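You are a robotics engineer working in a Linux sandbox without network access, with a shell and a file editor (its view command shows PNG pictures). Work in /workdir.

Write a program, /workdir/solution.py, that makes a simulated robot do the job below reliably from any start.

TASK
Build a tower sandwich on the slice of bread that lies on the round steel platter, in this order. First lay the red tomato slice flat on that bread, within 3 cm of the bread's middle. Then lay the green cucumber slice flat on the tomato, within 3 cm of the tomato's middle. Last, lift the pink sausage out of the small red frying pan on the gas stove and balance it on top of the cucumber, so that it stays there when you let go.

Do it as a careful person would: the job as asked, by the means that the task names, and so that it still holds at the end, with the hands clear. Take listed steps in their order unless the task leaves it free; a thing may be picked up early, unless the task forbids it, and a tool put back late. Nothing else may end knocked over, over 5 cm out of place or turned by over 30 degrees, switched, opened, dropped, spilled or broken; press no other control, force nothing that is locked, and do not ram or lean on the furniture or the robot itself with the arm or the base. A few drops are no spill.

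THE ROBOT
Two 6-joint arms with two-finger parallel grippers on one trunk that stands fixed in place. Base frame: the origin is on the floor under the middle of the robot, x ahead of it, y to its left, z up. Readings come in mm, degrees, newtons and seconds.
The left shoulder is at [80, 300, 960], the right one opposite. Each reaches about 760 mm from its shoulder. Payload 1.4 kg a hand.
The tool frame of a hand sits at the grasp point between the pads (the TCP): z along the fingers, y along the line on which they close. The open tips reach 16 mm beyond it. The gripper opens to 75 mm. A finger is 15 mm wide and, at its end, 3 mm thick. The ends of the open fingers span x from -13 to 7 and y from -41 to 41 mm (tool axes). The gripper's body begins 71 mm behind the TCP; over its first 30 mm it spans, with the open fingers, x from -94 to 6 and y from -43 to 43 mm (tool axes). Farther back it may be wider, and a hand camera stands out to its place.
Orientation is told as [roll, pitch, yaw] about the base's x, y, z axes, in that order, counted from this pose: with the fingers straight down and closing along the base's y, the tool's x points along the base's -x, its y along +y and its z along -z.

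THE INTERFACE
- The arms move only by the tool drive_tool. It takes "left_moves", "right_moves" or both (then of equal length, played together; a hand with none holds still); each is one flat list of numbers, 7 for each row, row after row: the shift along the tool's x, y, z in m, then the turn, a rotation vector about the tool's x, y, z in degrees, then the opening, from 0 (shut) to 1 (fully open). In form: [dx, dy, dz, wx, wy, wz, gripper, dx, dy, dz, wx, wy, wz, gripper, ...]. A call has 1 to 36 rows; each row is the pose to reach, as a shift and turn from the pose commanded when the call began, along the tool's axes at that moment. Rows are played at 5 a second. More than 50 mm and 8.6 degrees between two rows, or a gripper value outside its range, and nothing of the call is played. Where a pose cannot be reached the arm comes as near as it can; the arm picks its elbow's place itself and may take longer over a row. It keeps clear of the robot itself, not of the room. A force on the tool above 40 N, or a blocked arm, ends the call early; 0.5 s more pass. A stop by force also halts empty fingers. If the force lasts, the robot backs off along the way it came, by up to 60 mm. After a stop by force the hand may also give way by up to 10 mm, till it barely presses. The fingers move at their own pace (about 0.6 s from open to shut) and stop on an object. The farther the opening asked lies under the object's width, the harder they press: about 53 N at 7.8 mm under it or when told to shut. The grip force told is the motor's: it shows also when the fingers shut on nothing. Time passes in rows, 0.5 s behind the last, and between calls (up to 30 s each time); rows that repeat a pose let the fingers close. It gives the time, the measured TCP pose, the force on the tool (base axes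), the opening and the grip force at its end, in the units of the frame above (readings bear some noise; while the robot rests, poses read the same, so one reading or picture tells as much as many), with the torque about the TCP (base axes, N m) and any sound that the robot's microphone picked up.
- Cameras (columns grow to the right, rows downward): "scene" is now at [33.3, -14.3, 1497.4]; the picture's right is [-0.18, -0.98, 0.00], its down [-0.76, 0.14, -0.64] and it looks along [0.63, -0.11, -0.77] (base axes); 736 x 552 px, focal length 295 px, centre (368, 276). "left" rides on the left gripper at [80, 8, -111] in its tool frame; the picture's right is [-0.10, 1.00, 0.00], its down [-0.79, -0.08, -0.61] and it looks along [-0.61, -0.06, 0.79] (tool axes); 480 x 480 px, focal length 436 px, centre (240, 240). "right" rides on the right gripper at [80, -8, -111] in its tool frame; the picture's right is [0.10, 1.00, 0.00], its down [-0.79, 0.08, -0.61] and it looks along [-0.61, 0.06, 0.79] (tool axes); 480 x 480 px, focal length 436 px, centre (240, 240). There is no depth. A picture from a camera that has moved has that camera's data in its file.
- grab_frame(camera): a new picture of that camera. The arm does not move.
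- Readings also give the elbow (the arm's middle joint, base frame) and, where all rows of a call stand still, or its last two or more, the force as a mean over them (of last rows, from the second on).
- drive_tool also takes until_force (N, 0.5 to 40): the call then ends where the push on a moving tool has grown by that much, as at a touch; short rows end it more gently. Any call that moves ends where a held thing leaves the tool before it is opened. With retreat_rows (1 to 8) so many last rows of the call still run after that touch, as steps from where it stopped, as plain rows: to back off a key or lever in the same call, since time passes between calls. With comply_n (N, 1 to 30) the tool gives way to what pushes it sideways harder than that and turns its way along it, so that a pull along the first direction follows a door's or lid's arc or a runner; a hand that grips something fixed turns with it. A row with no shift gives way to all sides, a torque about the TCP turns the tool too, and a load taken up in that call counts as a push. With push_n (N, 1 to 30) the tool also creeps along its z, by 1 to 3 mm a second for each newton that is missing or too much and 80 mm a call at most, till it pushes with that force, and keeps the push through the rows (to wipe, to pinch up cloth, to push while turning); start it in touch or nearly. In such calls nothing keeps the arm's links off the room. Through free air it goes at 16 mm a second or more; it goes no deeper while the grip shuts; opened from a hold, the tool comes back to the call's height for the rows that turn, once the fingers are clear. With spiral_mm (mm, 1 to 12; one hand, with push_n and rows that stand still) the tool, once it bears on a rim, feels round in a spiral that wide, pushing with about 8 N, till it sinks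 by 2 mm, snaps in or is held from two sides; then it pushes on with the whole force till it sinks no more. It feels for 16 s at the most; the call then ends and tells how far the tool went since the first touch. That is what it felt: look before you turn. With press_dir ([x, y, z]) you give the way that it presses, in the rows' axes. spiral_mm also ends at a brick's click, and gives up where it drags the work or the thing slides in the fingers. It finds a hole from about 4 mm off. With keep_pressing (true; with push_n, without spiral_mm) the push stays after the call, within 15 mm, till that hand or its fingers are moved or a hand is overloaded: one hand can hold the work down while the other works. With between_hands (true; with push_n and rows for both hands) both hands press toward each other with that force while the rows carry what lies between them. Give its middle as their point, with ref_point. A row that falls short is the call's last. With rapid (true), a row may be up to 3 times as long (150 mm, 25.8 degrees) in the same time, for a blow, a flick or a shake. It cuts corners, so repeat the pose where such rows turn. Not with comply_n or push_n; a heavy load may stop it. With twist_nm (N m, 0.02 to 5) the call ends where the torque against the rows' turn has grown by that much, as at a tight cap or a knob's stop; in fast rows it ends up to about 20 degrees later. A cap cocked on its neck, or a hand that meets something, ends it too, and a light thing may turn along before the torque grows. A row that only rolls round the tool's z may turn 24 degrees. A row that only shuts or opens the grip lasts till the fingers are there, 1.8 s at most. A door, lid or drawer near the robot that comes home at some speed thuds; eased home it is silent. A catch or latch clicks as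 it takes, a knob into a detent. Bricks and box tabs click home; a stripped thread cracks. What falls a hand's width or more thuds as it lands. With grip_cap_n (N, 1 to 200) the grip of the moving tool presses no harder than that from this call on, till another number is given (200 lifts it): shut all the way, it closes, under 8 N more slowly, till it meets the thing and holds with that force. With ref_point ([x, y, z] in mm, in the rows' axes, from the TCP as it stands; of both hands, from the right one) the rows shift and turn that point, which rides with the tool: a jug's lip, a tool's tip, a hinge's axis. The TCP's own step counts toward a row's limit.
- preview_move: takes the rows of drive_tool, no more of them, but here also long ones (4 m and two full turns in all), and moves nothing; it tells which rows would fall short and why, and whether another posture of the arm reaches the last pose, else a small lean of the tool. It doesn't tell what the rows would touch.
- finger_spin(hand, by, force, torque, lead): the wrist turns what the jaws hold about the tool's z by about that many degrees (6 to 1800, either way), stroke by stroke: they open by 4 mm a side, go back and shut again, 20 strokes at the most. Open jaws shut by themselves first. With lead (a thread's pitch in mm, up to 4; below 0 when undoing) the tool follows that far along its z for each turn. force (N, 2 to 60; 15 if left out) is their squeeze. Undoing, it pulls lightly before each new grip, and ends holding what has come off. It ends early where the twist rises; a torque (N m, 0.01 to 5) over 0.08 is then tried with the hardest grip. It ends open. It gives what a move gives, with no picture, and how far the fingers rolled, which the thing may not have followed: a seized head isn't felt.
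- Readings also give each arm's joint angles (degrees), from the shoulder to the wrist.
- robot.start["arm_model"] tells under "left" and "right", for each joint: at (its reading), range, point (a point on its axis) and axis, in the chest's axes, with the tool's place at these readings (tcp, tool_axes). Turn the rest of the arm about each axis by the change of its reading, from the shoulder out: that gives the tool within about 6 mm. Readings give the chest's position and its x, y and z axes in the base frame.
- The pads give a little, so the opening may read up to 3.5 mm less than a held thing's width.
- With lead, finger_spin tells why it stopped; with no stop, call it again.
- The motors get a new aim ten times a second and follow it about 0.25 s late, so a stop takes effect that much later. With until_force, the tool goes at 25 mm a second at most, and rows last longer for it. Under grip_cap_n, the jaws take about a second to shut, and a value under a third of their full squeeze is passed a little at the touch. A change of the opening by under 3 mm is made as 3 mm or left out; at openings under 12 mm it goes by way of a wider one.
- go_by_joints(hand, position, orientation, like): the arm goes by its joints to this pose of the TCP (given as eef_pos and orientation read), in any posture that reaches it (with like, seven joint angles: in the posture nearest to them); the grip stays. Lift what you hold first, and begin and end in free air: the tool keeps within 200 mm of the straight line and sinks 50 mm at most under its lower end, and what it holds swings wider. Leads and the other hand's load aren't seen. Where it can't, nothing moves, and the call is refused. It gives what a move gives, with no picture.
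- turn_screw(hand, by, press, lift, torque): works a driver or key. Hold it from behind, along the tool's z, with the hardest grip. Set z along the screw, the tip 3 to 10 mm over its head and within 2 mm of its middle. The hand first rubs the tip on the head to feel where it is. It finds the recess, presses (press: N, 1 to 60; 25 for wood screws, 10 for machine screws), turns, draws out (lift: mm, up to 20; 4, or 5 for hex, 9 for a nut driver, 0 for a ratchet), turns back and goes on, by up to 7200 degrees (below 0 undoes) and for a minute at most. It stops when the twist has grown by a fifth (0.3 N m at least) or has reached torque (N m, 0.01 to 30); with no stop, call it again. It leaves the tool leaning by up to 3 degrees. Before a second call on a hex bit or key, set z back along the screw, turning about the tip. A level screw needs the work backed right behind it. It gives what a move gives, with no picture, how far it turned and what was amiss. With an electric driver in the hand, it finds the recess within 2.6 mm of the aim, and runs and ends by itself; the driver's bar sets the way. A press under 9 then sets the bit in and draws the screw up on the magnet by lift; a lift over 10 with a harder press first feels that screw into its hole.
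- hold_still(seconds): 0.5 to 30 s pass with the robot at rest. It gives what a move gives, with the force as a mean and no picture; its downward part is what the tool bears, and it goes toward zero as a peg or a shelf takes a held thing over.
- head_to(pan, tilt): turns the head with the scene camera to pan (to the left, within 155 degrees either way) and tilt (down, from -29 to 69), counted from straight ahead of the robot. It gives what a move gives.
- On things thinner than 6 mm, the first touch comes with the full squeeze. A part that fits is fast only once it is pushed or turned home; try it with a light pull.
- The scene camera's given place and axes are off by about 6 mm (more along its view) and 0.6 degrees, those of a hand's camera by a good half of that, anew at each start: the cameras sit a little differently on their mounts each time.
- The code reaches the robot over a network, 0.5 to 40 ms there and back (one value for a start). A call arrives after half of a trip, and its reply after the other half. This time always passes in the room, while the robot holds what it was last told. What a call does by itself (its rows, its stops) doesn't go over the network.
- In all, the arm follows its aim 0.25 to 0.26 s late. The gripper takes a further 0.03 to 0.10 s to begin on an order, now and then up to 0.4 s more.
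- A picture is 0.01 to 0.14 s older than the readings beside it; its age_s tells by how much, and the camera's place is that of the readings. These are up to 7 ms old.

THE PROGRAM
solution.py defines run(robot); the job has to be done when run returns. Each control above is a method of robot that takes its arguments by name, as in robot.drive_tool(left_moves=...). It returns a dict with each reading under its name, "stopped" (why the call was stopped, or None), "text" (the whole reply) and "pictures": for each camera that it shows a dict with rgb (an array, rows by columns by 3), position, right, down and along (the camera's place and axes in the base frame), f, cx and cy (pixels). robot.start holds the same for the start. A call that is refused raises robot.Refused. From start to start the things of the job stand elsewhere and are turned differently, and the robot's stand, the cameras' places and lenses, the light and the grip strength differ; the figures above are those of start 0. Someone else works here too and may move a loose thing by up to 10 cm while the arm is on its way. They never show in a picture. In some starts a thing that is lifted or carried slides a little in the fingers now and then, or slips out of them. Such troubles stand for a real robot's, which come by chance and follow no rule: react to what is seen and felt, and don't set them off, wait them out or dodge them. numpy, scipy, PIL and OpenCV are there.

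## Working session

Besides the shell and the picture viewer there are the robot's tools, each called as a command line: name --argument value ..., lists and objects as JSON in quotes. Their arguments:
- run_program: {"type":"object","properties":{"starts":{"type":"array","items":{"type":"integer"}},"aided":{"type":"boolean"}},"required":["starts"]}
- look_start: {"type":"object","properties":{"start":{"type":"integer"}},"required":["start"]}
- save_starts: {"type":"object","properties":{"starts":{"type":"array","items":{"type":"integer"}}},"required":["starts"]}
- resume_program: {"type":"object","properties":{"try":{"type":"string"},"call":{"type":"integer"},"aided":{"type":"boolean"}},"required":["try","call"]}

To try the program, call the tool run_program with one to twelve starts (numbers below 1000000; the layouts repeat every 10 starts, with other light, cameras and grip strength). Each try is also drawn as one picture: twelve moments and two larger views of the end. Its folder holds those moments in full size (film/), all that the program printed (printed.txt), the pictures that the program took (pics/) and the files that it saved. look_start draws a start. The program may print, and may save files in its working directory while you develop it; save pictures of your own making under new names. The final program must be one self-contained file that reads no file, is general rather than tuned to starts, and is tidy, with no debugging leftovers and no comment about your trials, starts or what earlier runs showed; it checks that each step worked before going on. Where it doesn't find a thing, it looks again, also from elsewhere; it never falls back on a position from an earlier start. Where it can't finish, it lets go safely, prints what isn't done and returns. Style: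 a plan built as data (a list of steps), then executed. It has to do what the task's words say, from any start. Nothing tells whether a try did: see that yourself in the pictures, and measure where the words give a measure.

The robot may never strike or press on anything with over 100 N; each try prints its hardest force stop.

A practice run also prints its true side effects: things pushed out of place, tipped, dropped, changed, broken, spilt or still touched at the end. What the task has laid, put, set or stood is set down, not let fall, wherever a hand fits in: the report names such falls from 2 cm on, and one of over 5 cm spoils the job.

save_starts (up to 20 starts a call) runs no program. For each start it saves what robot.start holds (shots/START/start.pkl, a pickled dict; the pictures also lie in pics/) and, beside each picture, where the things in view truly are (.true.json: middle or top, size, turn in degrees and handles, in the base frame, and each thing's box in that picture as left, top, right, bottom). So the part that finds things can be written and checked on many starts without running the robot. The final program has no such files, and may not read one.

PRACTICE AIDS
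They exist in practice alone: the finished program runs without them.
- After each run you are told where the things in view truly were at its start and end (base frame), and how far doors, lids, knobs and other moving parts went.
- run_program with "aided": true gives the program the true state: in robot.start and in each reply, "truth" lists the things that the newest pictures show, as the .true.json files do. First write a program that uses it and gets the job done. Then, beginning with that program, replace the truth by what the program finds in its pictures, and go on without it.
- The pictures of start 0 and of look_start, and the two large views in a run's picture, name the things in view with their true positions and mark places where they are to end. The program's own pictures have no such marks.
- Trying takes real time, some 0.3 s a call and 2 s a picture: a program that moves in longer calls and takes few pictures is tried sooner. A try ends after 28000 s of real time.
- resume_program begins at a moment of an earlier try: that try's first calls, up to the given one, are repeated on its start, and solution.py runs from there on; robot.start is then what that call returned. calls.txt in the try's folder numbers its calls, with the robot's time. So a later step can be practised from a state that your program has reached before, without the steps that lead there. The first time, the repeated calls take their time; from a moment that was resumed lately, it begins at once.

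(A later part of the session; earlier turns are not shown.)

run_program --starts '[407,410,411,412,413,416,417,418,419,424,425,428]' --aided true

```text
start 407: the program ran to its end; ended at 229 s after 158 calls; force stops 0; side effects: none; picture: runs/039_start407/film.png
truly, at the start (base frame, mm): slice of tomato middle [473.0, -439.0, 804.0], turned 19.0 degrees; slice of bread middle [418.0, 23.0, 824.0]; slice of cucumber middle [370.0, -170.0, 817.0], turned 180.0 degrees; sausage middle [688.0, -298.0, 903.0]; jug lid middle [402.0, -630.0, 980.0], turned 180.0 degrees; steel platter middle [418.0, 25.0, 825.0], turned 180.0 degrees; drink jug middle [402.0, -630.0, 883.0], turned 180.0 degrees; chopping board middle [413.0, -38.0, 807.0], turned 180.0 degrees; drip tray middle [579.0, 96.0, 915.0], turned 180.0 degrees; right press dial middle [561.0, -65.0, 864.0], turned to 0.0 degrees (shut 0.0, open 240.0); stove knob middle [554.0, -525.0, 846.0], turned to 0.0 degrees (shut 0.0, open 150.0); cartridge lever middle [555.0, -457.0, 828.0], slid to 30.0 (shut 0.0, open 30.0); griddle dial middle [503.0, -745.0, 925.0], turned to 0.0 degrees (shut 0.0, open 240.0); milk pan middle [535.0, -710.0, 1077.0], turned -176.0 degrees; steel dish middle [407.0, -805.0, 825.0], turned -160.0 degrees; steel dish middle [408.0, -805.0, 816.0], turned 180.0 degrees
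truly, at the end (base frame, mm): slice of tomato middle [418.0, 21.0, 834.0], turned 65.0 degrees; slice of bread middle [418.0, 23.0, 824.0]; slice of cucumber middle [410.0, 16.0, 841.0], turned -177.0 degrees; sausage middle [407.0, 18.0, 855.0]; jug lid middle [402.0, -630.0, 980.0], turned 180.0 degrees; drink jug middle [402.0, -630.0, 883.0], turned 180.0 degrees
truly, parts that move: right press dial turns from 0 (shut) to 240 (open) degrees: 0 at the start, 0 to 0 on the way, 0 at the end; stove knob turns from 0 (shut) to 150 (open) degrees: 0 at the start, 0 to 0 on the way, 0 at the end; cartridge lever slides from 0 (shut) to 30 (open) mm: 30 at the start, 30 to 30 on the way, 30 at the end; griddle dial turns from 0 (shut) to 240 (open) degrees: 0 at the start, 0 to 0 on the way, 0 at the end; left press dial turns from 0 (shut) to 240 (open) degrees: 0 at the start, 0 to 0 on the way, 0 at the end; left press lid turns from 0 (shut) to 42 (open) degrees: 17.5 at the start, 17.5 to 17.5 on the way, 17.5 at the end; cartridge cover turns from 0 (shut) to 92 (open) degrees: -0 at the start, -0 to -0 on the way, -0 at the end; right press lid turns from 0 (shut) to 42 (open) degrees: 20.5 at the start, 20.5 to 20.5 on the way, 20.5 at the end
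The tomato slice lies on the bread.
The cucumber slice lies on the tomato slice.
The sausage lies on the cucumber slice.

start 410: the program ran to its end; ended at 210 s after 148 calls; force stops 0; side effects: none; picture: runs/039_start410/film.png
truly, at the start (base frame, mm): slice of tomato middle [410.0, -439.0, 804.0], turned 165.0 degrees; slice of bread middle [468.0, -27.0, 824.0]; slice of cucumber middle [420.0, -220.0, 817.0], turned 180.0 degrees; sausage middle [738.0, -348.0, 903.0]; steel platter middle [468.0, -25.0, 825.0], turned 180.0 degrees; jug lid middle [452.0, -680.0, 980.0], turned 180.0 degrees; chopping board middle [463.0, -88.0, 807.0], turned 180.0 degrees; drink jug middle [452.0, -680.0, 883.0], turned 180.0 degrees; drip tray middle [629.0, 46.0, 915.0], turned 180.0 degrees; left press dial middle [611.0, 150.0, 864.0], turned to 0.0 degrees (shut 0.0, open 240.0); right press dial middle [611.0, -115.0, 864.0], turned to 0.0 degrees (shut 0.0, open 240.0); stove knob middle [604.0, -575.0, 846.0], turned to 0.0 degrees (shut 0.0, open 150.0); cartridge lever middle [605.0, -507.0, 828.0], slid to 30.0 (shut 0.0, open 30.0)
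truly, at the end (base frame, mm): slice of tomato middle [469.0, -27.0, 834.0], turned -139.0 degrees; slice of bread middle [468.0, -27.0, 824.0]; slice of cucumber middle [468.0, -28.0, 841.0], turned -179.0 degrees; sausage middle [468.0, -32.0, 854.0]; jug lid middle [452.0, -680.0, 980.0], turned 180.0 degrees; drink jug middle [452.0, -680.0, 883.0], turned 180.0 degrees
truly, parts that move: left press dial turns from 0 (shut) to 240 (open) degrees: 0 at the start, 0 to 0 on the way, 0 at the end; right press dial turns from 0 (shut) to 240 (open) degrees: 0 at the start, 0 to 0 on the way, 0 at the end; stove knob turns from 0 (shut) to 150 (open) degrees: 0 at the start, 0 to 0 on the way, 0 at the end; cartridge lever slides from 0 (shut) to 30 (open) mm: 30 at the start, 30 to 30 on the way, 30 at the end; left press lid turns from 0 (shut) to 42 (open) degrees: 17.5 at the start, 17.5 to 17.5 on the way, 17.5 at the end; right press lid turns from 0 (shut) to 42 (open) degrees: 20.5 at the start, 20.5 to 20.5 on the way, 20.5 at the end; cartridge cover turns from 0 (shut) to 92 (open) degrees: -0 at the start, -0 to -0 on the way, -0 at the end
The tomato slice lies on the bread.
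The cucumber slice lies on the tomato slice.
The sausage lies on the cucumber slice.

start 411: the program ran to its end; ended at 568 s after 389 calls; force stops 0; side effects: none; picture: runs/039_start411/film.png
truly, at the start (base frame, mm): slice of tomato middle [452.0, -552.0, 804.0], turned 112.0 degrees; slice of bread middle [468.0, -27.0, 824.0]; slice of cucumber middle [420.0, -220.0, 817.0], turned 180.0 degrees; sausage middle [738.0, -348.0, 903.0]; steel platter middle [468.0, -25.0, 825.0], turned 180.0 degrees; chopping board middle [463.0, -88.0, 807.0], turned 180.0 degrees; right press dial middle [611.0, -115.0, 864.0], turned to 0.0 degrees (shut 0.0, open 240.0); drip tray middle [629.0, 46.0, 915.0], turned 180.0 degrees; left press dial middle [611.0, 150.0, 864.0], turned to 0.0 degrees (shut 0.0, open 240.0); red frying pan middle [651.0, -320.0, 920.0], turned 174.0 degrees
truly, at the end (base frame, mm): slice of tomato middle [470.0, -24.0, 834.0], turned -133.0 degrees; slice of bread middle [469.0, -26.0, 824.0]; slice of cucumber middle [470.0, -23.0, 841.0], turned 152.0 degrees; sausage middle [466.0, -21.0, 854.0]; jug lid middle [452.0, -680.0, 980.0], turned 180.0 degrees; drink jug middle [452.0, -680.0, 883.0], turned 180.0 degrees
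truly, parts that move: right press dial turns from 0 (shut) to 240 (open) degrees: 0 at the start, 0 to 0 on the way, 0 at the end; left press dial turns from 0 (shut) to 240 (open) degrees: 0 at the start, 0 to 0 on the way, 0 at the end; cartridge lever slides from 0 (shut) to 30 (open) mm: 30 at the start, 30 to 30 on the way, 30 at the end; stove knob turns from 0 (shut) to 150 (open) degrees: 0 at the start, 0 to 0 on the way, 0 at the end; left press lid turns from 0 (shut) to 42 (open) degrees: 17.5 at the start, 17.5 to 17.5 on the way, 17.5 at the end; cartridge cover turns from 0 (shut) to 92 (open) degrees: -0 at the start, -0 to -0 on the way, -0 at the end; griddle dial turns from 0 (shut) to 240 (open) degrees: 0 at the start, 0 to 0 on the way, 0 at the end; right press lid turns from 0 (shut) to 42 (open) degrees: 20.5 at the start, 20.5 to 20.5 on the way, 20.5 at the end
The tomato slice lies on the bread.
The cucumber slice lies on the tomato slice.
Trouble with the sausage: the sausage is not in its place on the cucumber slice.
Trouble with the sausage: the sausage slipped out of the hand.
Trouble with the sausage: the sausage slipped out of the hand.
Trouble with the sausage: the sausage slipped out of the hand.
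Trouble with the sausage: the sausage slipped out of the hand.
The sausage lies on the cucumber slice.

start 412: the program ran to its end; ended at 220 s after 157 calls; force stops 0; side effects: none; picture: runs/039_start412/film.png
truly, at the start (base frame, mm): slice of tomato middle [363.0, -488.0, 804.0], turned 42.0 degrees; slice of bread middle [368.0, -27.0, 824.0]; slice of cucumber middle [320.0, -220.0, 817.0], turned 180.0 degrees; sausage middle [638.0, -348.0, 903.0]; jug lid middle [352.0, -680.0, 980.0], turned 180.0 degrees; drink jug middle [352.0, -680.0, 883.0], turned 180.0 degrees; left press dial middle [511.0, 150.0, 864.0], turned to 0.0 degrees (shut 0.0, open 240.0); stove knob middle [504.0, -575.0, 846.0], turned to 0.0 degrees (shut 0.0, open 150.0); drip tray middle [529.0, 46.0, 915.0], turned 180.0 degrees; cartridge lever middle [505.0, -507.0, 828.0], slid to 30.0 (shut 0.0, open 30.0); slice of bread middle [618.0, 113.0, 1004.0]; slice of bread middle [619.0, 114.0, 991.0]; slice of bread middle [619.0, 113.0, 979.0]; slice of bread middle [619.0, 113.0, 966.0]; steel platter middle [368.0, -25.0, 825.0], turned 180.0 degrees; griddle dial middle [453.0, -795.0, 925.0], turned to 0.0 degrees (shut 0.0, open 240.0)
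truly, at the end (base frame, mm): slice of tomato middle [369.0, -25.0, 834.0], turned 123.0 degrees; slice of bread middle [368.0, -27.0, 824.0]; slice of cucumber middle [369.0, -23.0, 841.0], turned 144.0 degrees; sausage middle [371.0, -25.0, 854.0]; jug lid middle [352.0, -680.0, 980.0], turned 180.0 degrees; drink jug middle [352.0, -680.0, 883.0], turned 180.0 degrees; right counter drawer middle [404.0, 647.0, 676.0], slid to 0.0 (shut 0.0, open 380.0)
truly, parts that move: left press dial turns from 0 (shut) to 240 (open) degrees: 0 at the start, 0 to 0 on the way, 0 at the end; stove knob turns from 0 (shut) to 150 (open) degrees: 0 at the start, 0 to 0 on the way, 0 at the end; cartridge lever slides from 0 (shut) to 30 (open) mm: 30 at the start, 30 to 30 on the way, 30 at the end; griddle dial turns from 0 (shut) to 240 (open) degrees: 0 at the start, 0 to 0 on the way, 0 at the end; right counter drawer slides from 0 (shut) to 380 (open) mm: 0 at the start, 0 to 0 on the way, 0 at the end; right press dial turns from 0 (shut) to 240 (open) degrees: 0 at the start, 0 to 0 on the way, 0 at the end; left press lid turns from 0 (shut) to 42 (open) degrees: 17.5 at the start, 17.5 to 17.5 on the way, 17.5 at the end; cartridge cover turns from 0 (shut) to 92 (open) degrees: -0 at the start, -0 to -0 on the way, -0 at the end
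The tomato slice lies on the bread.
The cucumber slice lies on the tomato slice.
The sausage lies on the cucumber slice.

start 413: the program ran to its end; ended at 218 s after 156 calls; force stops 0; side effects: none; picture: runs/039_start413/film.png
truly, at the start (base frame, mm): slice of tomato middle [360.0, -377.0, 804.0], turned 162.0 degrees; slice of bread middle [368.0, -27.0, 824.0]; slice of cucumber middle [320.0, -220.0, 817.0], turned 180.0 degrees; steel platter middle [368.0, -25.0, 825.0], turned 180.0 degrees; chopping board middle [363.0, -88.0, 807.0], turned 180.0 degrees; right press dial middle [511.0, -115.0, 864.0], turned to 0.0 degrees (shut 0.0, open 240.0); drip tray middle [529.0, 46.0, 915.0], turned 180.0 degrees; left press dial middle [511.0, 150.0, 864.0], turned to 0.0 degrees (shut 0.0, open 240.0); red frying pan middle [551.0, -320.0, 920.0], turned 174.0 degrees; cartridge lever middle [505.0, -507.0, 828.0], slid to 30.0 (shut 0.0, open 30.0); gas stove middle [651.0, -429.0, 844.0], turned 180.0 degrees; stove knob middle [504.0, -575.0, 846.0], turned to 0.0 degrees (shut 0.0, open 150.0); right press lid middle [720.0, -78.0, 1058.0], turned to 20.5 degrees (shut 0.0, open 42.0)
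truly, at the end (base frame, mm): slice of tomato middle [367.0, -27.0, 834.0], turned -90.0 degrees; slice of bread middle [368.0, -27.0, 824.0]; slice of cucumber middle [367.0, -26.0, 841.0], turned 155.0 degrees; sausage middle [363.0, -22.0, 855.0]; jug lid middle [352.0, -680.0, 980.0], turned 180.0 degrees; drink jug middle [352.0, -680.0, 883.0], turned 180.0 degrees; right counter drawer middle [404.0, 647.0, 676.0], slid to 0.0 (shut 0.0, open 380.0)
truly, parts that move: right press dial turns from 0 (shut) to 240 (open) degrees: 0 at the start, 0 to 0 on the way, 0 at the end; left press dial turns from 0 (shut) to 240 (open) degrees: 0 at the start, 0 to 0 on the way, 0 at the end; cartridge lever slides from 0 (shut) to 30 (open) mm: 30 at the start, 30 to 30 on the way, 30 at the end; stove knob turns from 0 (shut) to 150 (open) degrees: 0 at the start, 0 to 0 on the way, 0 at the end; right press lid turns from 0 (shut) to 42 (open) degrees: 20.5 at the start, 20.5 to 20.5 on the way, 20.5 at the end; right counter drawer slides from 0 (shut) to 380 (open) mm: 0 at the start, 0 to 0 on the way, 0 at the end; left press lid turns from 0 (shut) to 42 (open) degrees: 17.5 at the start, 17.5 to 17.5 on the way, 17.5 at the end; cartridge cover turns from 0 (shut) to 92 (open) degrees: -0 at the start, -0 to -0 on the way, -0 at the end
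The tomato slice lies on the bread.
The cucumber slice lies on the tomato slice.
The sausage lies on the cucumber slice.

start 416: the program ran to its end; ended at 218 s after 156 calls; force stops 0; side effects: none; picture: runs/039_start416/film.png
truly, at the start (base frame, mm): slice of tomato middle [381.0, -441.0, 804.0], turned -97.0 degrees; slice of bread middle [418.0, 23.0, 824.0]; slice of cucumber middle [370.0, -170.0, 817.0], turned 180.0 degrees; sausage middle [688.0, -298.0, 903.0]; jug lid middle [402.0, -630.0, 980.0], turned 180.0 degrees; steel platter middle [418.0, 25.0, 825.0], turned 180.0 degrees; drink jug middle [402.0, -630.0, 883.0], turned 180.0 degrees; chopping board middle [413.0, -38.0, 807.0], turned 180.0 degrees; drip tray middle [579.0, 96.0, 915.0], turned 180.0 degrees; right press dial middle [561.0, -65.0, 864.0], turned to 0.0 degrees (shut 0.0, open 240.0); stove knob middle [554.0, -525.0, 846.0], turned to 0.0 degrees (shut 0.0, open 150.0); griddle dial middle [503.0, -745.0, 925.0], turned to 0.0 degrees (shut 0.0, open 240.0); cartridge lever middle [555.0, -457.0, 828.0], slid to 30.0 (shut 0.0, open 30.0); steel dish middle [407.0, -805.0, 825.0], turned -160.0 degrees; milk pan middle [535.0, -710.0, 1077.0], turned -176.0 degrees; steel dish middle [408.0, -805.0, 816.0], turned 180.0 degrees
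truly, at the end (base frame, mm): slice of tomato middle [418.0, 24.0, 834.0], turned -36.0 degrees; slice of bread middle [418.0, 23.0, 824.0]; slice of cucumber middle [412.0, 22.0, 841.0], turned -178.0 degrees; sausage middle [411.0, 28.0, 855.0]; jug lid middle [402.0, -630.0, 980.0], turned 180.0 degrees; drink jug middle [402.0, -630.0, 883.0], turned 180.0 degrees
truly, parts that move: right press dial turns from 0 (shut) to 240 (open) degrees: 0 at the start, 0 to 0 on the way, 0 at the end; stove knob turns from 0 (shut) to 150 (open) degrees: 0 at the start, 0 to 0 on the way, 0 at the end; griddle dial turns from 0 (shut) to 240 (open) degrees: 0 at the start, 0 to 0 on the way, 0 at the end; cartridge lever slides from 0 (shut) to 30 (open) mm: 30 at the start, 30 to 30 on the way, 30 at the end; left press dial turns from 0 (shut) to 240 (open) degrees: 0 at the start, 0 to 0 on the way, 0 at the end; left press lid turns from 0 (shut) to 42 (open) degrees: 17.5 at the start, 17.5 to 17.5 on the way, 17.5 at the end; right press lid turns from 0 (shut) to 42 (open) degrees: 20.5 at the start, 20.5 to 20.5 on the way, 20.5 at the end; cartridge cover turns from 0 (shut) to 92 (open) degrees: -0 at the start, -0 to -0 on the way, -0 at the end
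The tomato slice lies on the bread.
The cucumber slice lies on the tomato slice.
The sausage lies on the cucumber slice.

start 417: the program ran to its end; ended at 219 s after 147 calls; force stops 0; side effects: none; picture: runs/039_start417/film.png
truly, at the start (base frame, mm): slice of tomato middle [473.0, -439.0, 804.0], turned 19.0 degrees; slice of bread middle [418.0, 23.0, 824.0]; slice of cucumber middle [370.0, -170.0, 817.0], turned 180.0 degrees; steel platter middle [418.0, 25.0, 825.0], turned 180.0 degrees; chopping board middle [413.0, -38.0, 807.0], turned 180.0 degrees; drip tray middle [579.0, 96.0, 915.0], turned 180.0 degrees; right press dial middle [561.0, -65.0, 864.0], turned to 0.0 degrees (shut 0.0, open 240.0); left press dial middle [561.0, 200.0, 864.0], turned to 0.0 degrees (shut 0.0, open 240.0); red frying pan middle [601.0, -270.0, 920.0], turned 174.0 degrees; slice of bread middle [668.0, 163.0, 1004.0]; cartridge lever middle [555.0, -457.0, 828.0], slid to 30.0 (shut 0.0, open 30.0)
truly, at the end (base frame, mm): slice of tomato middle [418.0, 22.0, 834.0], turned 80.0 degrees; slice of bread middle [418.0, 23.0, 824.0]; slice of cucumber middle [418.0, 20.0, 841.0], turned 166.0 degrees; sausage middle [412.0, 25.0, 855.0]; jug lid middle [402.0, -630.0, 980.0], turned 180.0 degrees; drink jug middle [402.0, -630.0, 883.0], turned 180.0 degrees
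truly, parts that move: right press dial turns from 0 (shut) to 240 (open) degrees: 0 at the start, 0 to 0 on the way, 0 at the end; left press dial turns from 0 (shut) to 240 (open) degrees: 0 at the start, 0 to 0 on the way, 0 at the end; cartridge lever slides from 0 (shut) to 30 (open) mm: 30 at the start, 30 to 30 on the way, 30 at the end; left press lid turns from 0 (shut) to 42 (open) degrees: 17.5 at the start, 17.5 to 17.5 on the way, 17.5 at the end; stove knob turns from 0 (shut) to 150 (open) degrees: 0 at the start, 0 to 0 on the way, 0 at the end; cartridge cover turns from 0 (shut) to 92 (open) degrees: -0 at the start, -0 to -0 on the way, -0 at the end; right press lid turns from 0 (shut) to 42 (open) degrees: 20.5 at the start, 20.5 to 20.5 on the way, 20.5 at the end
The tomato slice lies on the bread.
The cucumber slice lies on the tomato slice.
The sausage lies on the cucumber slice.

start 418: the program ran to its end; ended at 222 s after 155 calls; force stops 0; side effects: none; picture: runs/039_start418/film.png
truly, at the start (base frame, mm): slice of tomato middle [224.0, -364.0, 804.0], turned 73.0 degrees; slice of bread middle [318.0, 23.0, 824.0]; slice of cucumber middle [270.0, -170.0, 817.0], turned 180.0 degrees; sausage middle [588.0, -298.0, 903.0]; steel platter middle [318.0, 25.0, 825.0], turned 180.0 degrees; chopping board middle [313.0, -38.0, 807.0], turned 180.0 degrees; drip tray middle [479.0, 96.0, 915.0], turned 180.0 degrees; red frying pan middle [501.0, -270.0, 920.0], turned 174.0 degrees; right press dial middle [461.0, -65.0, 864.0], turned to 0.0 degrees (shut 0.0, open 240.0); left press dial middle [461.0, 200.0, 864.0], turned to 0.0 degrees (shut 0.0, open 240.0); cartridge lever middle [455.0, -457.0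, 828.0], slid to 30.0 (shut 0.0, open 30.0); gas stove middle [601.0, -379.0, 844.0], turned 180.0 degrees; stove knob middle [454.0, -525.0, 846.0], turned to 0.0 degrees (shut 0.0, open 150.0); right press lid middle [670.0, -28.0, 1058.0], turned to 20.5 degrees (shut 0.0, open 42.0); drink jug middle [302.0, -630.0, 883.0], turned 180.0 degrees; cartridge cover middle [600.0, -521.0, 883.0], turned to -0.0 degrees (shut 0.0, open 92.0)
truly, at the end (base frame, mm): slice of tomato middle [317.0, 23.0, 834.0], turned 129.0 degrees; slice of bread middle [318.0, 23.0, 824.0]; slice of cucumber middle [324.0, 37.0, 841.0], turned 136.0 degrees; sausage middle [316.0, 32.0, 854.0]; jug lid middle [302.0, -630.0, 980.0], turned 180.0 degrees; drink jug middle [302.0, -630.0, 883.0], turned 180.0 degrees; griddle dial middle [403.0, -745.0, 925.0], turned to 0.0 degrees (shut 0.0, open 240.0); stove knob middle [454.0, -525.0, 846.0], turned to 0.0 degrees (shut 0.0, open 150.0); steel dish middle [307.0, -805.0, 825.0], turned -160.0 degrees; steel dish middle [308.0, -805.0, 816.0], turned 180.0 degrees; cartridge lever middle [455.0, -457.0, 828.0], slid to 30.0 (shut 0.0, open 30.0); slice of bread middle [512.0, 587.0, 810.0]; milk pan middle [435.0, -710.0, 1077.0], turned -176.0 degrees; right counter drawer middle [354.0, 697.0, 676.0], slid to 0.0 (shut 0.0, open 380.0)
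truly, parts that move: right press dial turns from 0 (shut) to 240 (open) degrees: 0 at the start, 0 to 0 on the way, 0 at the end; left press dial turns from 0 (shut) to 240 (open) degrees: 0 at the start, 0 to 0 on the way, 0 at the end; cartridge lever slides from 0 (shut) to 30 (open) mm: 30 at the start, 30 to 30 on the way, 30 at the end; stove knob turns from 0 (shut) to 150 (open) degrees: 0 at the start, 0 to 0 on the way, 0 at the end; right press lid turns from 0 (shut) to 42 (open) degrees: 20.5 at the start, 20.5 to 20.5 on the way, 20.5 at the end; cartridge cover turns from 0 (shut) to 92 (open) degrees: -0 at the start, -0 to -0 on the way, -0 at the end; right counter drawer slides from 0 (shut) to 380 (open) mm: 0 at the start, 0 to 0 on the way, 0 at the end; griddle dial turns from 0 (shut) to 240 (open) degrees: 0 at the start, 0 to 0 on the way, 0 at the end
The tomato slice lies on the bread.
The cucumber slice lies on the tomato slice.
The sausage lies on the cucumber slice.

start 419: the program ran to its end; ended at 227 s after 162 calls; force stops 0; side effects: none; picture: runs/039_start419/film.png
truly, at the start (base frame, mm): slice of tomato middle [343.0, -414.0, 804.0], turned 128.0 degrees; slice of bread middle [368.0, -27.0, 824.0]; slice of cucumber middle [320.0, -220.0, 817.0], turned 180.0 degrees; sausage middle [638.0, -348.0, 903.0]; steel platter middle [368.0, -25.0, 825.0], turned 180.0 degrees; chopping board middle [363.0, -88.0, 807.0], turned 180.0 degrees; drip tray middle [529.0, 46.0, 915.0], turned 180.0 degrees; right press dial middle [511.0, -115.0, 864.0], turned to 0.0 degrees (shut 0.0, open 240.0); left press dial middle [511.0, 150.0, 864.0], turned to 0.0 degrees (shut 0.0, open 240.0); red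 frying pan middle [551.0, -320.0, 920.0], turned 174.0 degrees; gas stove middle [651.0, -429.0, 844.0], turned 180.0 degrees; stove knob middle [504.0, -575.0, 846.0], turned to 0.0 degrees (shut 0.0, open 150.0)
truly, at the end (base frame, mm): slice of tomato middle [367.0, -26.0, 834.0], turned -168.0 degrees; slice of bread middle [368.0, -27.0, 824.0]; slice of cucumber middle [365.0, -25.0, 841.0], turned 156.0 degrees; sausage middle [360.0, -21.0, 855.0]; jug lid middle [352.0, -680.0, 980.0], turned 180.0 degrees; drink jug middle [352.0, -680.0, 883.0], turned 180.0 degrees; right counter drawer middle [404.0, 647.0, 676.0], slid to 0.0 (shut 0.0, open 380.0)
truly, parts that move: right press dial turns from 0 (shut) to 240 (open) degrees: 0 at the start, 0 to 0 on the way, 0 at the end; left press dial turns from 0 (shut) to 240 (open) degrees: 0 at the start, 0 to 0 on the way, 0 at the end; stove knob turns from 0 (shut) to 150 (open) degrees: 0 at the start, 0 to 0 on the way, 0 at the end; right counter drawer slides from 0 (shut) to 380 (open) mm: 0 at the start, 0 to 0 on the way, 0 at the end; left press lid turns from 0 (shut) to 42 (open) degrees: 17.5 at the start, 17.5 to 17.5 on the way, 17.5 at the end; cartridge lever slides from 0 (shut) to 30 (open) mm: 30 at the start, 30 to 30 on the way, 30 at the end; right press lid turns from 0 (shut) to 42 (open) degrees: 20.5 at the start, 20.5 to 20.5 on the way, 20.5 at the end; cartridge cover turns from 0 (shut) to 92 (open) degrees: -0 at the start, -0 to -0 on the way, -0 at the end
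The tomato slice lies on the bread.
The cucumber slice lies on the tomato slice.
The sausage lies on the cucumber slice.

start 424: the program ran to its end; ended at 230 s after 154 calls; force stops 0; side effects: none; picture: runs/039_start424/film.png
truly, at the start (base frame, mm): slice of tomato middle [491.0, -456.0, 804.0], turned -46.0 degrees; slice of bread middle [468.0, 23.0, 824.0]; slice of cucumber middle [420.0, -170.0, 817.0], turned 180.0 degrees; steel platter middle [468.0, 25.0, 825.0], turned 180.0 degrees; chopping board middle [463.0, -38.0, 807.0], turned 180.0 degrees; right press dial middle [611.0, -65.0, 864.0], turned to 0.0 degrees (shut 0.0, open 240.0); drip tray middle [629.0, 96.0, 915.0], turned 180.0 degrees; red frying pan middle [651.0, -270.0, 920.0], turned 174.0 degrees
truly, at the end (base frame, mm): slice of tomato middle [468.0, 23.0, 834.0], turned 13.0 degrees; slice of bread middle [468.0, 23.0, 824.0]; slice of cucumber middle [457.0, 24.0, 841.0], turned -91.0 degrees; sausage middle [460.0, 25.0, 855.0]; jug lid middle [452.0, -630.0, 980.0], turned 180.0 degrees; drink jug middle [452.0, -630.0, 883.0], turned 180.0 degrees
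truly, parts that move: right press dial turns from 0 (shut) to 240 (open) degrees: 0 at the start, 0 to 0 on the way, 0 at the end; left press dial turns from 0 (shut) to 240 (open) degrees: 0 at the start, 0 to 0 on the way, 0 at the end; left press lid turns from 0 (shut) to 42 (open) degrees: 17.5 at the start, 17.5 to 17.5 on the way, 17.5 at the end; cartridge lever slides from 0 (shut) to 30 (open) mm: 30 at the start, 30 to 30 on the way, 30 at the end; stove knob turns from 0 (shut) to 150 (open) degrees: 0 at the start, 0 to 0 on the way, 0 at the end; cartridge cover turns from 0 (shut) to 92 (open) degrees: -0 at the start, -0 to -0 on the way, -0 at the end; griddle dial turns from 0 (shut) to 240 (open) degrees: 0 at the start, 0 to 0 on the way, 0 at the end; right press lid turns from 0 (shut) to 42 (open) degrees: 20.5 at the start, 20.5 to 20.5 on the way, 20.5 at the end
The tomato slice lies on the bread.
The cucumber slice lies on the tomato slice.
The sausage lies on the cucumber slice.

start 425: the program ran to its end; ended at 273 s after 202 calls; force stops 0; side effects: none; picture: runs/039_start425/film.png
truly, at the start (base frame, mm): slice of tomato middle [412.0, -505.0, 804.0], turned -79.0 degrees; slice of bread middle [468.0, -27.0, 824.0]; slice of cucumber middle [420.0, -220.0, 817.0], turned 180.0 degrees; sausage middle [738.0, -348.0, 903.0]; steel platter middle [468.0, -25.0, 825.0], turned 180.0 degrees; jug lid middle [452.0, -680.0, 980.0], turned 180.0 degrees; chopping board middle [463.0, -88.0, 807.0], turned 180.0 degrees; drink jug middle [452.0, -680.0, 883.0], turned 180.0 degrees; drip tray middle [629.0, 46.0, 915.0], turned 180.0 degrees; left press dial middle [611.0, 150.0, 864.0], turned to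 0.0 degrees (shut 0.0, open 240.0); right press dial middle [611.0, -115.0, 864.0], turned to 0.0 degrees (shut 0.0, open 240.0); stove knob middle [604.0, -575.0, 846.0], turned to 0.0 degrees (shut 0.0, open 150.0); cartridge lever middle [605.0, -507.0, 828.0], slid to 30.0 (shut 0.0, open 30.0)
truly, at the end (base frame, mm): slice of tomato middle [469.0, -25.0, 834.0], turned -12.0 degrees; slice of bread middle [468.0, -27.0, 824.0]; slice of cucumber middle [474.0, -21.0, 841.0], turned 172.0 degrees; sausage middle [472.0, -25.0, 854.0]; jug lid middle [452.0, -680.0, 980.0], turned 180.0 degrees; drink jug middle [452.0, -680.0, 883.0], turned 180.0 degrees
truly, parts that move: left press dial turns from 0 (shut) to 240 (open) degrees: 0 at the start, 0 to 0 on the way, 0 at the end; right press dial turns from 0 (shut) to 240 (open) degrees: 0 at the start, 0 to 0 on the way, 0 at the end; stove knob turns from 0 (shut) to 150 (open) degrees: 0 at the start, 0 to 0 on the way, 0 at the end; cartridge lever slides from 0 (shut) to 30 (open) mm: 30 at the start, 30 to 30 on the way, 30 at the end; left press lid turns from 0 (shut) to 42 (open) degrees: 17.5 at the start, 17.5 to 17.5 on the way, 17.5 at the end; right press lid turns from 0 (shut) to 42 (open) degrees: 20.5 at the start, 20.5 to 20.5 on the way, 20.5 at the end; cartridge cover turns from 0 (shut) to 92 (open) degrees: -0 at the start, -0 to -0 on the way, -0 at the end
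Trouble with the tomato slice: stopped in row 5 (right hand): the held thing left the tool.
The tomato slice lies on the bread.
The cucumber slice lies on the tomato slice.
The sausage lies on the cucumber slice.

start 428: the program ran to its end; ended at 223 s after 155 calls; force stops 0; side effects: none; picture: runs/039_start428/film.png
truly, at the start (base frame, mm): slice of tomato middle [224.0, -364.0, 804.0], turned 73.0 degrees; slice of bread middle [318.0, 23.0, 824.0]; slice of cucumber middle [270.0, -170.0, 817.0], turned 180.0 degrees; steel platter middle [318.0, 25.0, 825.0], turned 180.0 degrees; chopping board middle [313.0, -38.0, 807.0], turned 180.0 degrees; drip tray middle [479.0, 96.0, 915.0], turned 180.0 degrees; right press dial middle [461.0, -65.0, 864.0], turned to 0.0 degrees (shut 0.0, open 240.0); left press dial middle [461.0, 200.0, 864.0], turned to 0.0 degrees (shut 0.0, open 240.0); red frying pan middle [501.0, -270.0, 920.0], turned 174.0 degrees; cartridge lever middle [455.0, -457.0, 828.0], slid to 30.0 (shut 0.0, open 30.0); gas stove middle [601.0, -379.0, 844.0], turned 180.0 degrees; right press lid middle [670.0, -28.0, 1058.0], turned to 20.5 degrees (shut 0.0, open 42.0); stove knob middle [454.0, -525.0, 846.0], turned to 0.0 degrees (shut 0.0, open 150.0); left press lid middle [667.0, 216.0, 1051.0], turned to 17.5 degrees (shut 0.0, open 42.0)
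truly, at the end (base frame, mm): slice of tomato middle [318.0, 22.0, 834.0], turned 122.0 degrees; slice of bread middle [318.0, 23.0, 824.0]; slice of cucumber middle [318.0, 22.0, 841.0], turned 160.0 degrees; sausage middle [314.0, 23.0, 855.0]; jug lid middle [302.0, -630.0, 980.0], turned 180.0 degrees; drink jug middle [302.0, -630.0, 883.0], turned 180.0 degrees; griddle dial middle [403.0, -745.0, 925.0], turned to 0.0 degrees (shut 0.0, open 240.0); stove knob middle [454.0, -525.0, 846.0], turned to 0.0 degrees (shut 0.0, open 150.0); steel dish middle [307.0, -805.0, 825.0], turned -160.0 degrees; steel dish middle [308.0, -805.0, 816.0], turned 180.0 degrees; cartridge lever middle [455.0, -457.0, 828.0], slid to 30.0 (shut 0.0, open 30.0); slice of bread middle [512.0, 587.0, 810.0]; milk pan middle [435.0, -710.0, 1077.0], turned -176.0 degrees
truly, parts that move: right press dial turns from 0 (shut) to 240 (open) degrees: 0 at the start, 0 to 0 on the way, 0 at the end; left press dial turns from 0 (shut) to 240 (open) degrees: 0 at the start, 0 to 0 on the way, 0 at the end; cartridge lever slides from 0 (shut) to 30 (open) mm: 30 at the start, 30 to 30 on the way, 30 at the end; right press lid turns from 0 (shut) to 42 (open) degrees: 20.5 at the start, 20.5 to 20.5 on the way, 20.5 at the end; stove knob turns from 0 (shut) to 150 (open) degrees: 0 at the start, 0 to 0 on the way, 0 at the end; left press lid turns from 0 (shut) to 42 (open) degrees: 17.5 at the start, 17.5 to 17.5 on the way, 17.5 at the end; right counter drawer slides from 0 (shut) to 380 (open) mm: 0 at the start, 0 to 0 on the way, 0 at the end; griddle dial turns from 0 (shut) to 240 (open) degrees: 0 at the start, 0 to 0 on the way, 0 at the end
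The tomato slice lies on the bread.
The cucumber slice lies on the tomato slice.
The sausage lies on the cucumber slice.
```

```bash
cd /workdir; ls; ls dev; wc -l dev/p*.py; cat dev/p1_things.py
```

```text
dev
pics
runs
sets
shots
solution.py
start0
view
a1.py
a2.py
above.py
base.py
build.sh
cal.py
cal2.py
cal3.py
col.py
creep.py
data.py
dent.py
desc.py
e1.py
e2.py
e3.py
e4.py
e5.py
e6.py
ev.py
grips.py
grips2.py
harness.py
k1.py
k2.py
lag.py
m1.py
m2.py
m3.py
m4.py
m5.py
mk5.sh
mkset.py
moved.py
off.py
old1
old2
p1_things.py
p2_bak.txt
p2_new.txt
p2_vision.py
p3_arm.py
p4_kitchen.py
p5_cook.py
pics.py
pin.py
rel.py
rel2.py
rep.py
res.py
roll.py
roll2.py
roll3.py
sheet.py
shifts.py
show.py
show_fit.py
show_side.py
side.py
slip.py
slip2.py
t_bread.py
t_bread2.py
t_bread3.py
t_cuc.py
t_depth.py
t_depth2.py
t_far.py
t_fit.py
t_gauge.py
t_guess.py
t_layer.py
t_move.py
t_plan.py
t_rim.py
t_sat.py
t_scene.py
t_scene2.py
t_size.py
tilt.py
tr.py
tr2.py
v1.py
v2.py
  133 dev/p1_things.py
  252 dev/p2_vision.py
  205 dev/p3_arm.py
  166 dev/p4_kitchen.py
  511 dev/p5_cook.py
   17 dev/pics.py
   21 dev/pin.py
 1305 total
"""Builds a tower sandwich: tomato on the bread, cucumber on the tomato, sausage on the cucumber.

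The head camera tells roughly where things are, the hand camera guides the last centimetres, and
heights are found by touch. Lengths are in mm, angles in degrees, places in the base frame.
A hand pose is the array [x, y, z, yaw, tilt, lean]: with the last three at zero the fingers point
down; tilt swings them ahead, lean lifts one finger above the other.
"""
from contextlib import suppress
from dataclasses import dataclass, replace

import cv2
import numpy as np
from scipy.optimize import least_squares
from scipy.spatial.transform import Rotation

UP = np.array([0.0, 0.0, 1.0])


# ---------------------------------------------------------------- the things and the plan

@dataclass(frozen=True)
class Kind:
    """A thing's colour and shape: a flat core of half sides `core`, grown by `radius`.

    The fingers hold it, without harm, at the opening `pinched`. A `pale` thing is told from its
    dimmer mirror image in the steel by its brightness.
    """
    name: str
    hue: tuple
    saturation: float
    radius: float
    height: float
    core: tuple = (0.0, 0.0)
    pinched: float = 0.0
    rolls: bool = False
    pale: bool = False

    @property
    def width(self):
        return 2 * (self.radius + self.core[1])

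    @property
    def half_length(self):
        return self.radius + self.core[0]

    def surface(self):
        """Points on the thing's outside, about its middle."""
        rings = [(1.0, -1.0), (1.0, 1.0)]
        if self.rolls:
            rings = [(np.cos(a), np.sin(a)) for a in np.linspace(-1.5, 1.5, 11)]
        around = heading(np.arange(4, 360, 8))
        return np.vstack([around * self.radius * spread + np.sign(around) * [*self.core, 0]
                          + UP * rise * self.height / 2 for spread, rise in rings])


BREAD = Kind("bread", (31, 66), 0.08, 23.5, 2.0, core=(30.3, 30.3), pale=True)
TOMATO = Kind("tomato slice", (0, 13), 0.27, 27.8, 8.0, pinched=54.0)
CUCUMBER = Kind("cucumber slice", (58, 150), 0.11, 20.0, 6.0, pinched=39.9)
SAUSAGE = Kind("sausage", (10.5, 25), 0.2, 9.5, 19.0, core=(30.5, 0.0), pinched=15.8, rolls=True)
JUG = Kind("jug", (-15, 4), 0.25, 32.0, 85.0)
FOOD = (BREAD, TOMATO, CUCUMBER, SAUSAGE)


@dataclass(frozen=True)
class Step:
    """Lay `thing` on `base`, with its middle at most `tolerance` from the middle of the base.

    It is let go `gap` above its base, so that the fingers do not press on the layers beneath.
    """
    thing: Kind
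    base: Kind
    tolerance: float
    gap: float


PLAN = [
    Step(TOMATO, BREAD, tolerance=22.0, gap=7.5),
    Step(CUCUMBER, TOMATO, tolerance=16.0, gap=6.0),
    Step(SAUSAGE, CUCUMBER, tolerance=15.0, gap=5.5),
]

# Nominal sizes of the kitchenware; they give first guesses and room to keep, no more.
WORKTOP = 800.0
BOARD_TOP, BREAD_TOP = WORKTOP + 14, WORKTOP + 30
PLATTER_RIM, PLATTER_RADIUS = WORKTOP + 37, 112.0
STOVE_TOP, GRILL_TOP, BACK_ROW_TOP = WORKTOP + 70, WORKTOP + 150, WORKTOP + 330
PAN_FLOOR, PAN_RIM, PAN_RADIUS = WORKTOP + 93, WORKTOP + 130, 95.0
HANDLE_HEIGHT, HANDLE_END = WORKTOP + 137, 245.0
JUG_TOP, JUG_RADIUS = WORKTOP + 200, 60.0

HOVER_GAP, LOOKING_GAP, RETURN_GAP = 34.0, 15.0, 4.0
STEEPEST_HOVER_VIEW = 42.0
DISTANT_VIEW_DOUBT = 28.0
MOST_TRIES = 12


class Trouble(Exception):
    """A part of a step did not work; the step may be tried again."""


def lying_on(kind):
    """The kinds that the plan lays over this one."""
    return [step.thing for index, step in enumerate(PLAN) if kind in [earlier.base for earlier in PLAN[:index + 1]]]


def stack_height(kind):
    """Height of the top of this kind in the finished sandwich."""
    return BREAD_TOP + sum(layer.height for layer in FOOD[1:FOOD.index(kind) + 1])


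def heading(yaw):
    """Level unit vector(s) of the given yaw."""
    angle = np.radians(yaw)
    return np.stack([np.cos(angle), np.sin(angle), np.zeros_like(angle)], axis=-1)


def bearing(vector):
    return np.degrees(np.arctan2(vector[..., 1], vector[..., 0]))


def wrap(angle, period=360):
    return (angle + period / 2) % period - period / 2


def apart(a, b):
    """Level distance of two places."""
    return float(np.hypot(a[0] - b[0], a[1] - b[1]))


def grid(*axes):
    """Every combination of the given values, as one flat array for each axis."""
    return [values.ravel() for values in np.meshgrid(*axes)]
```

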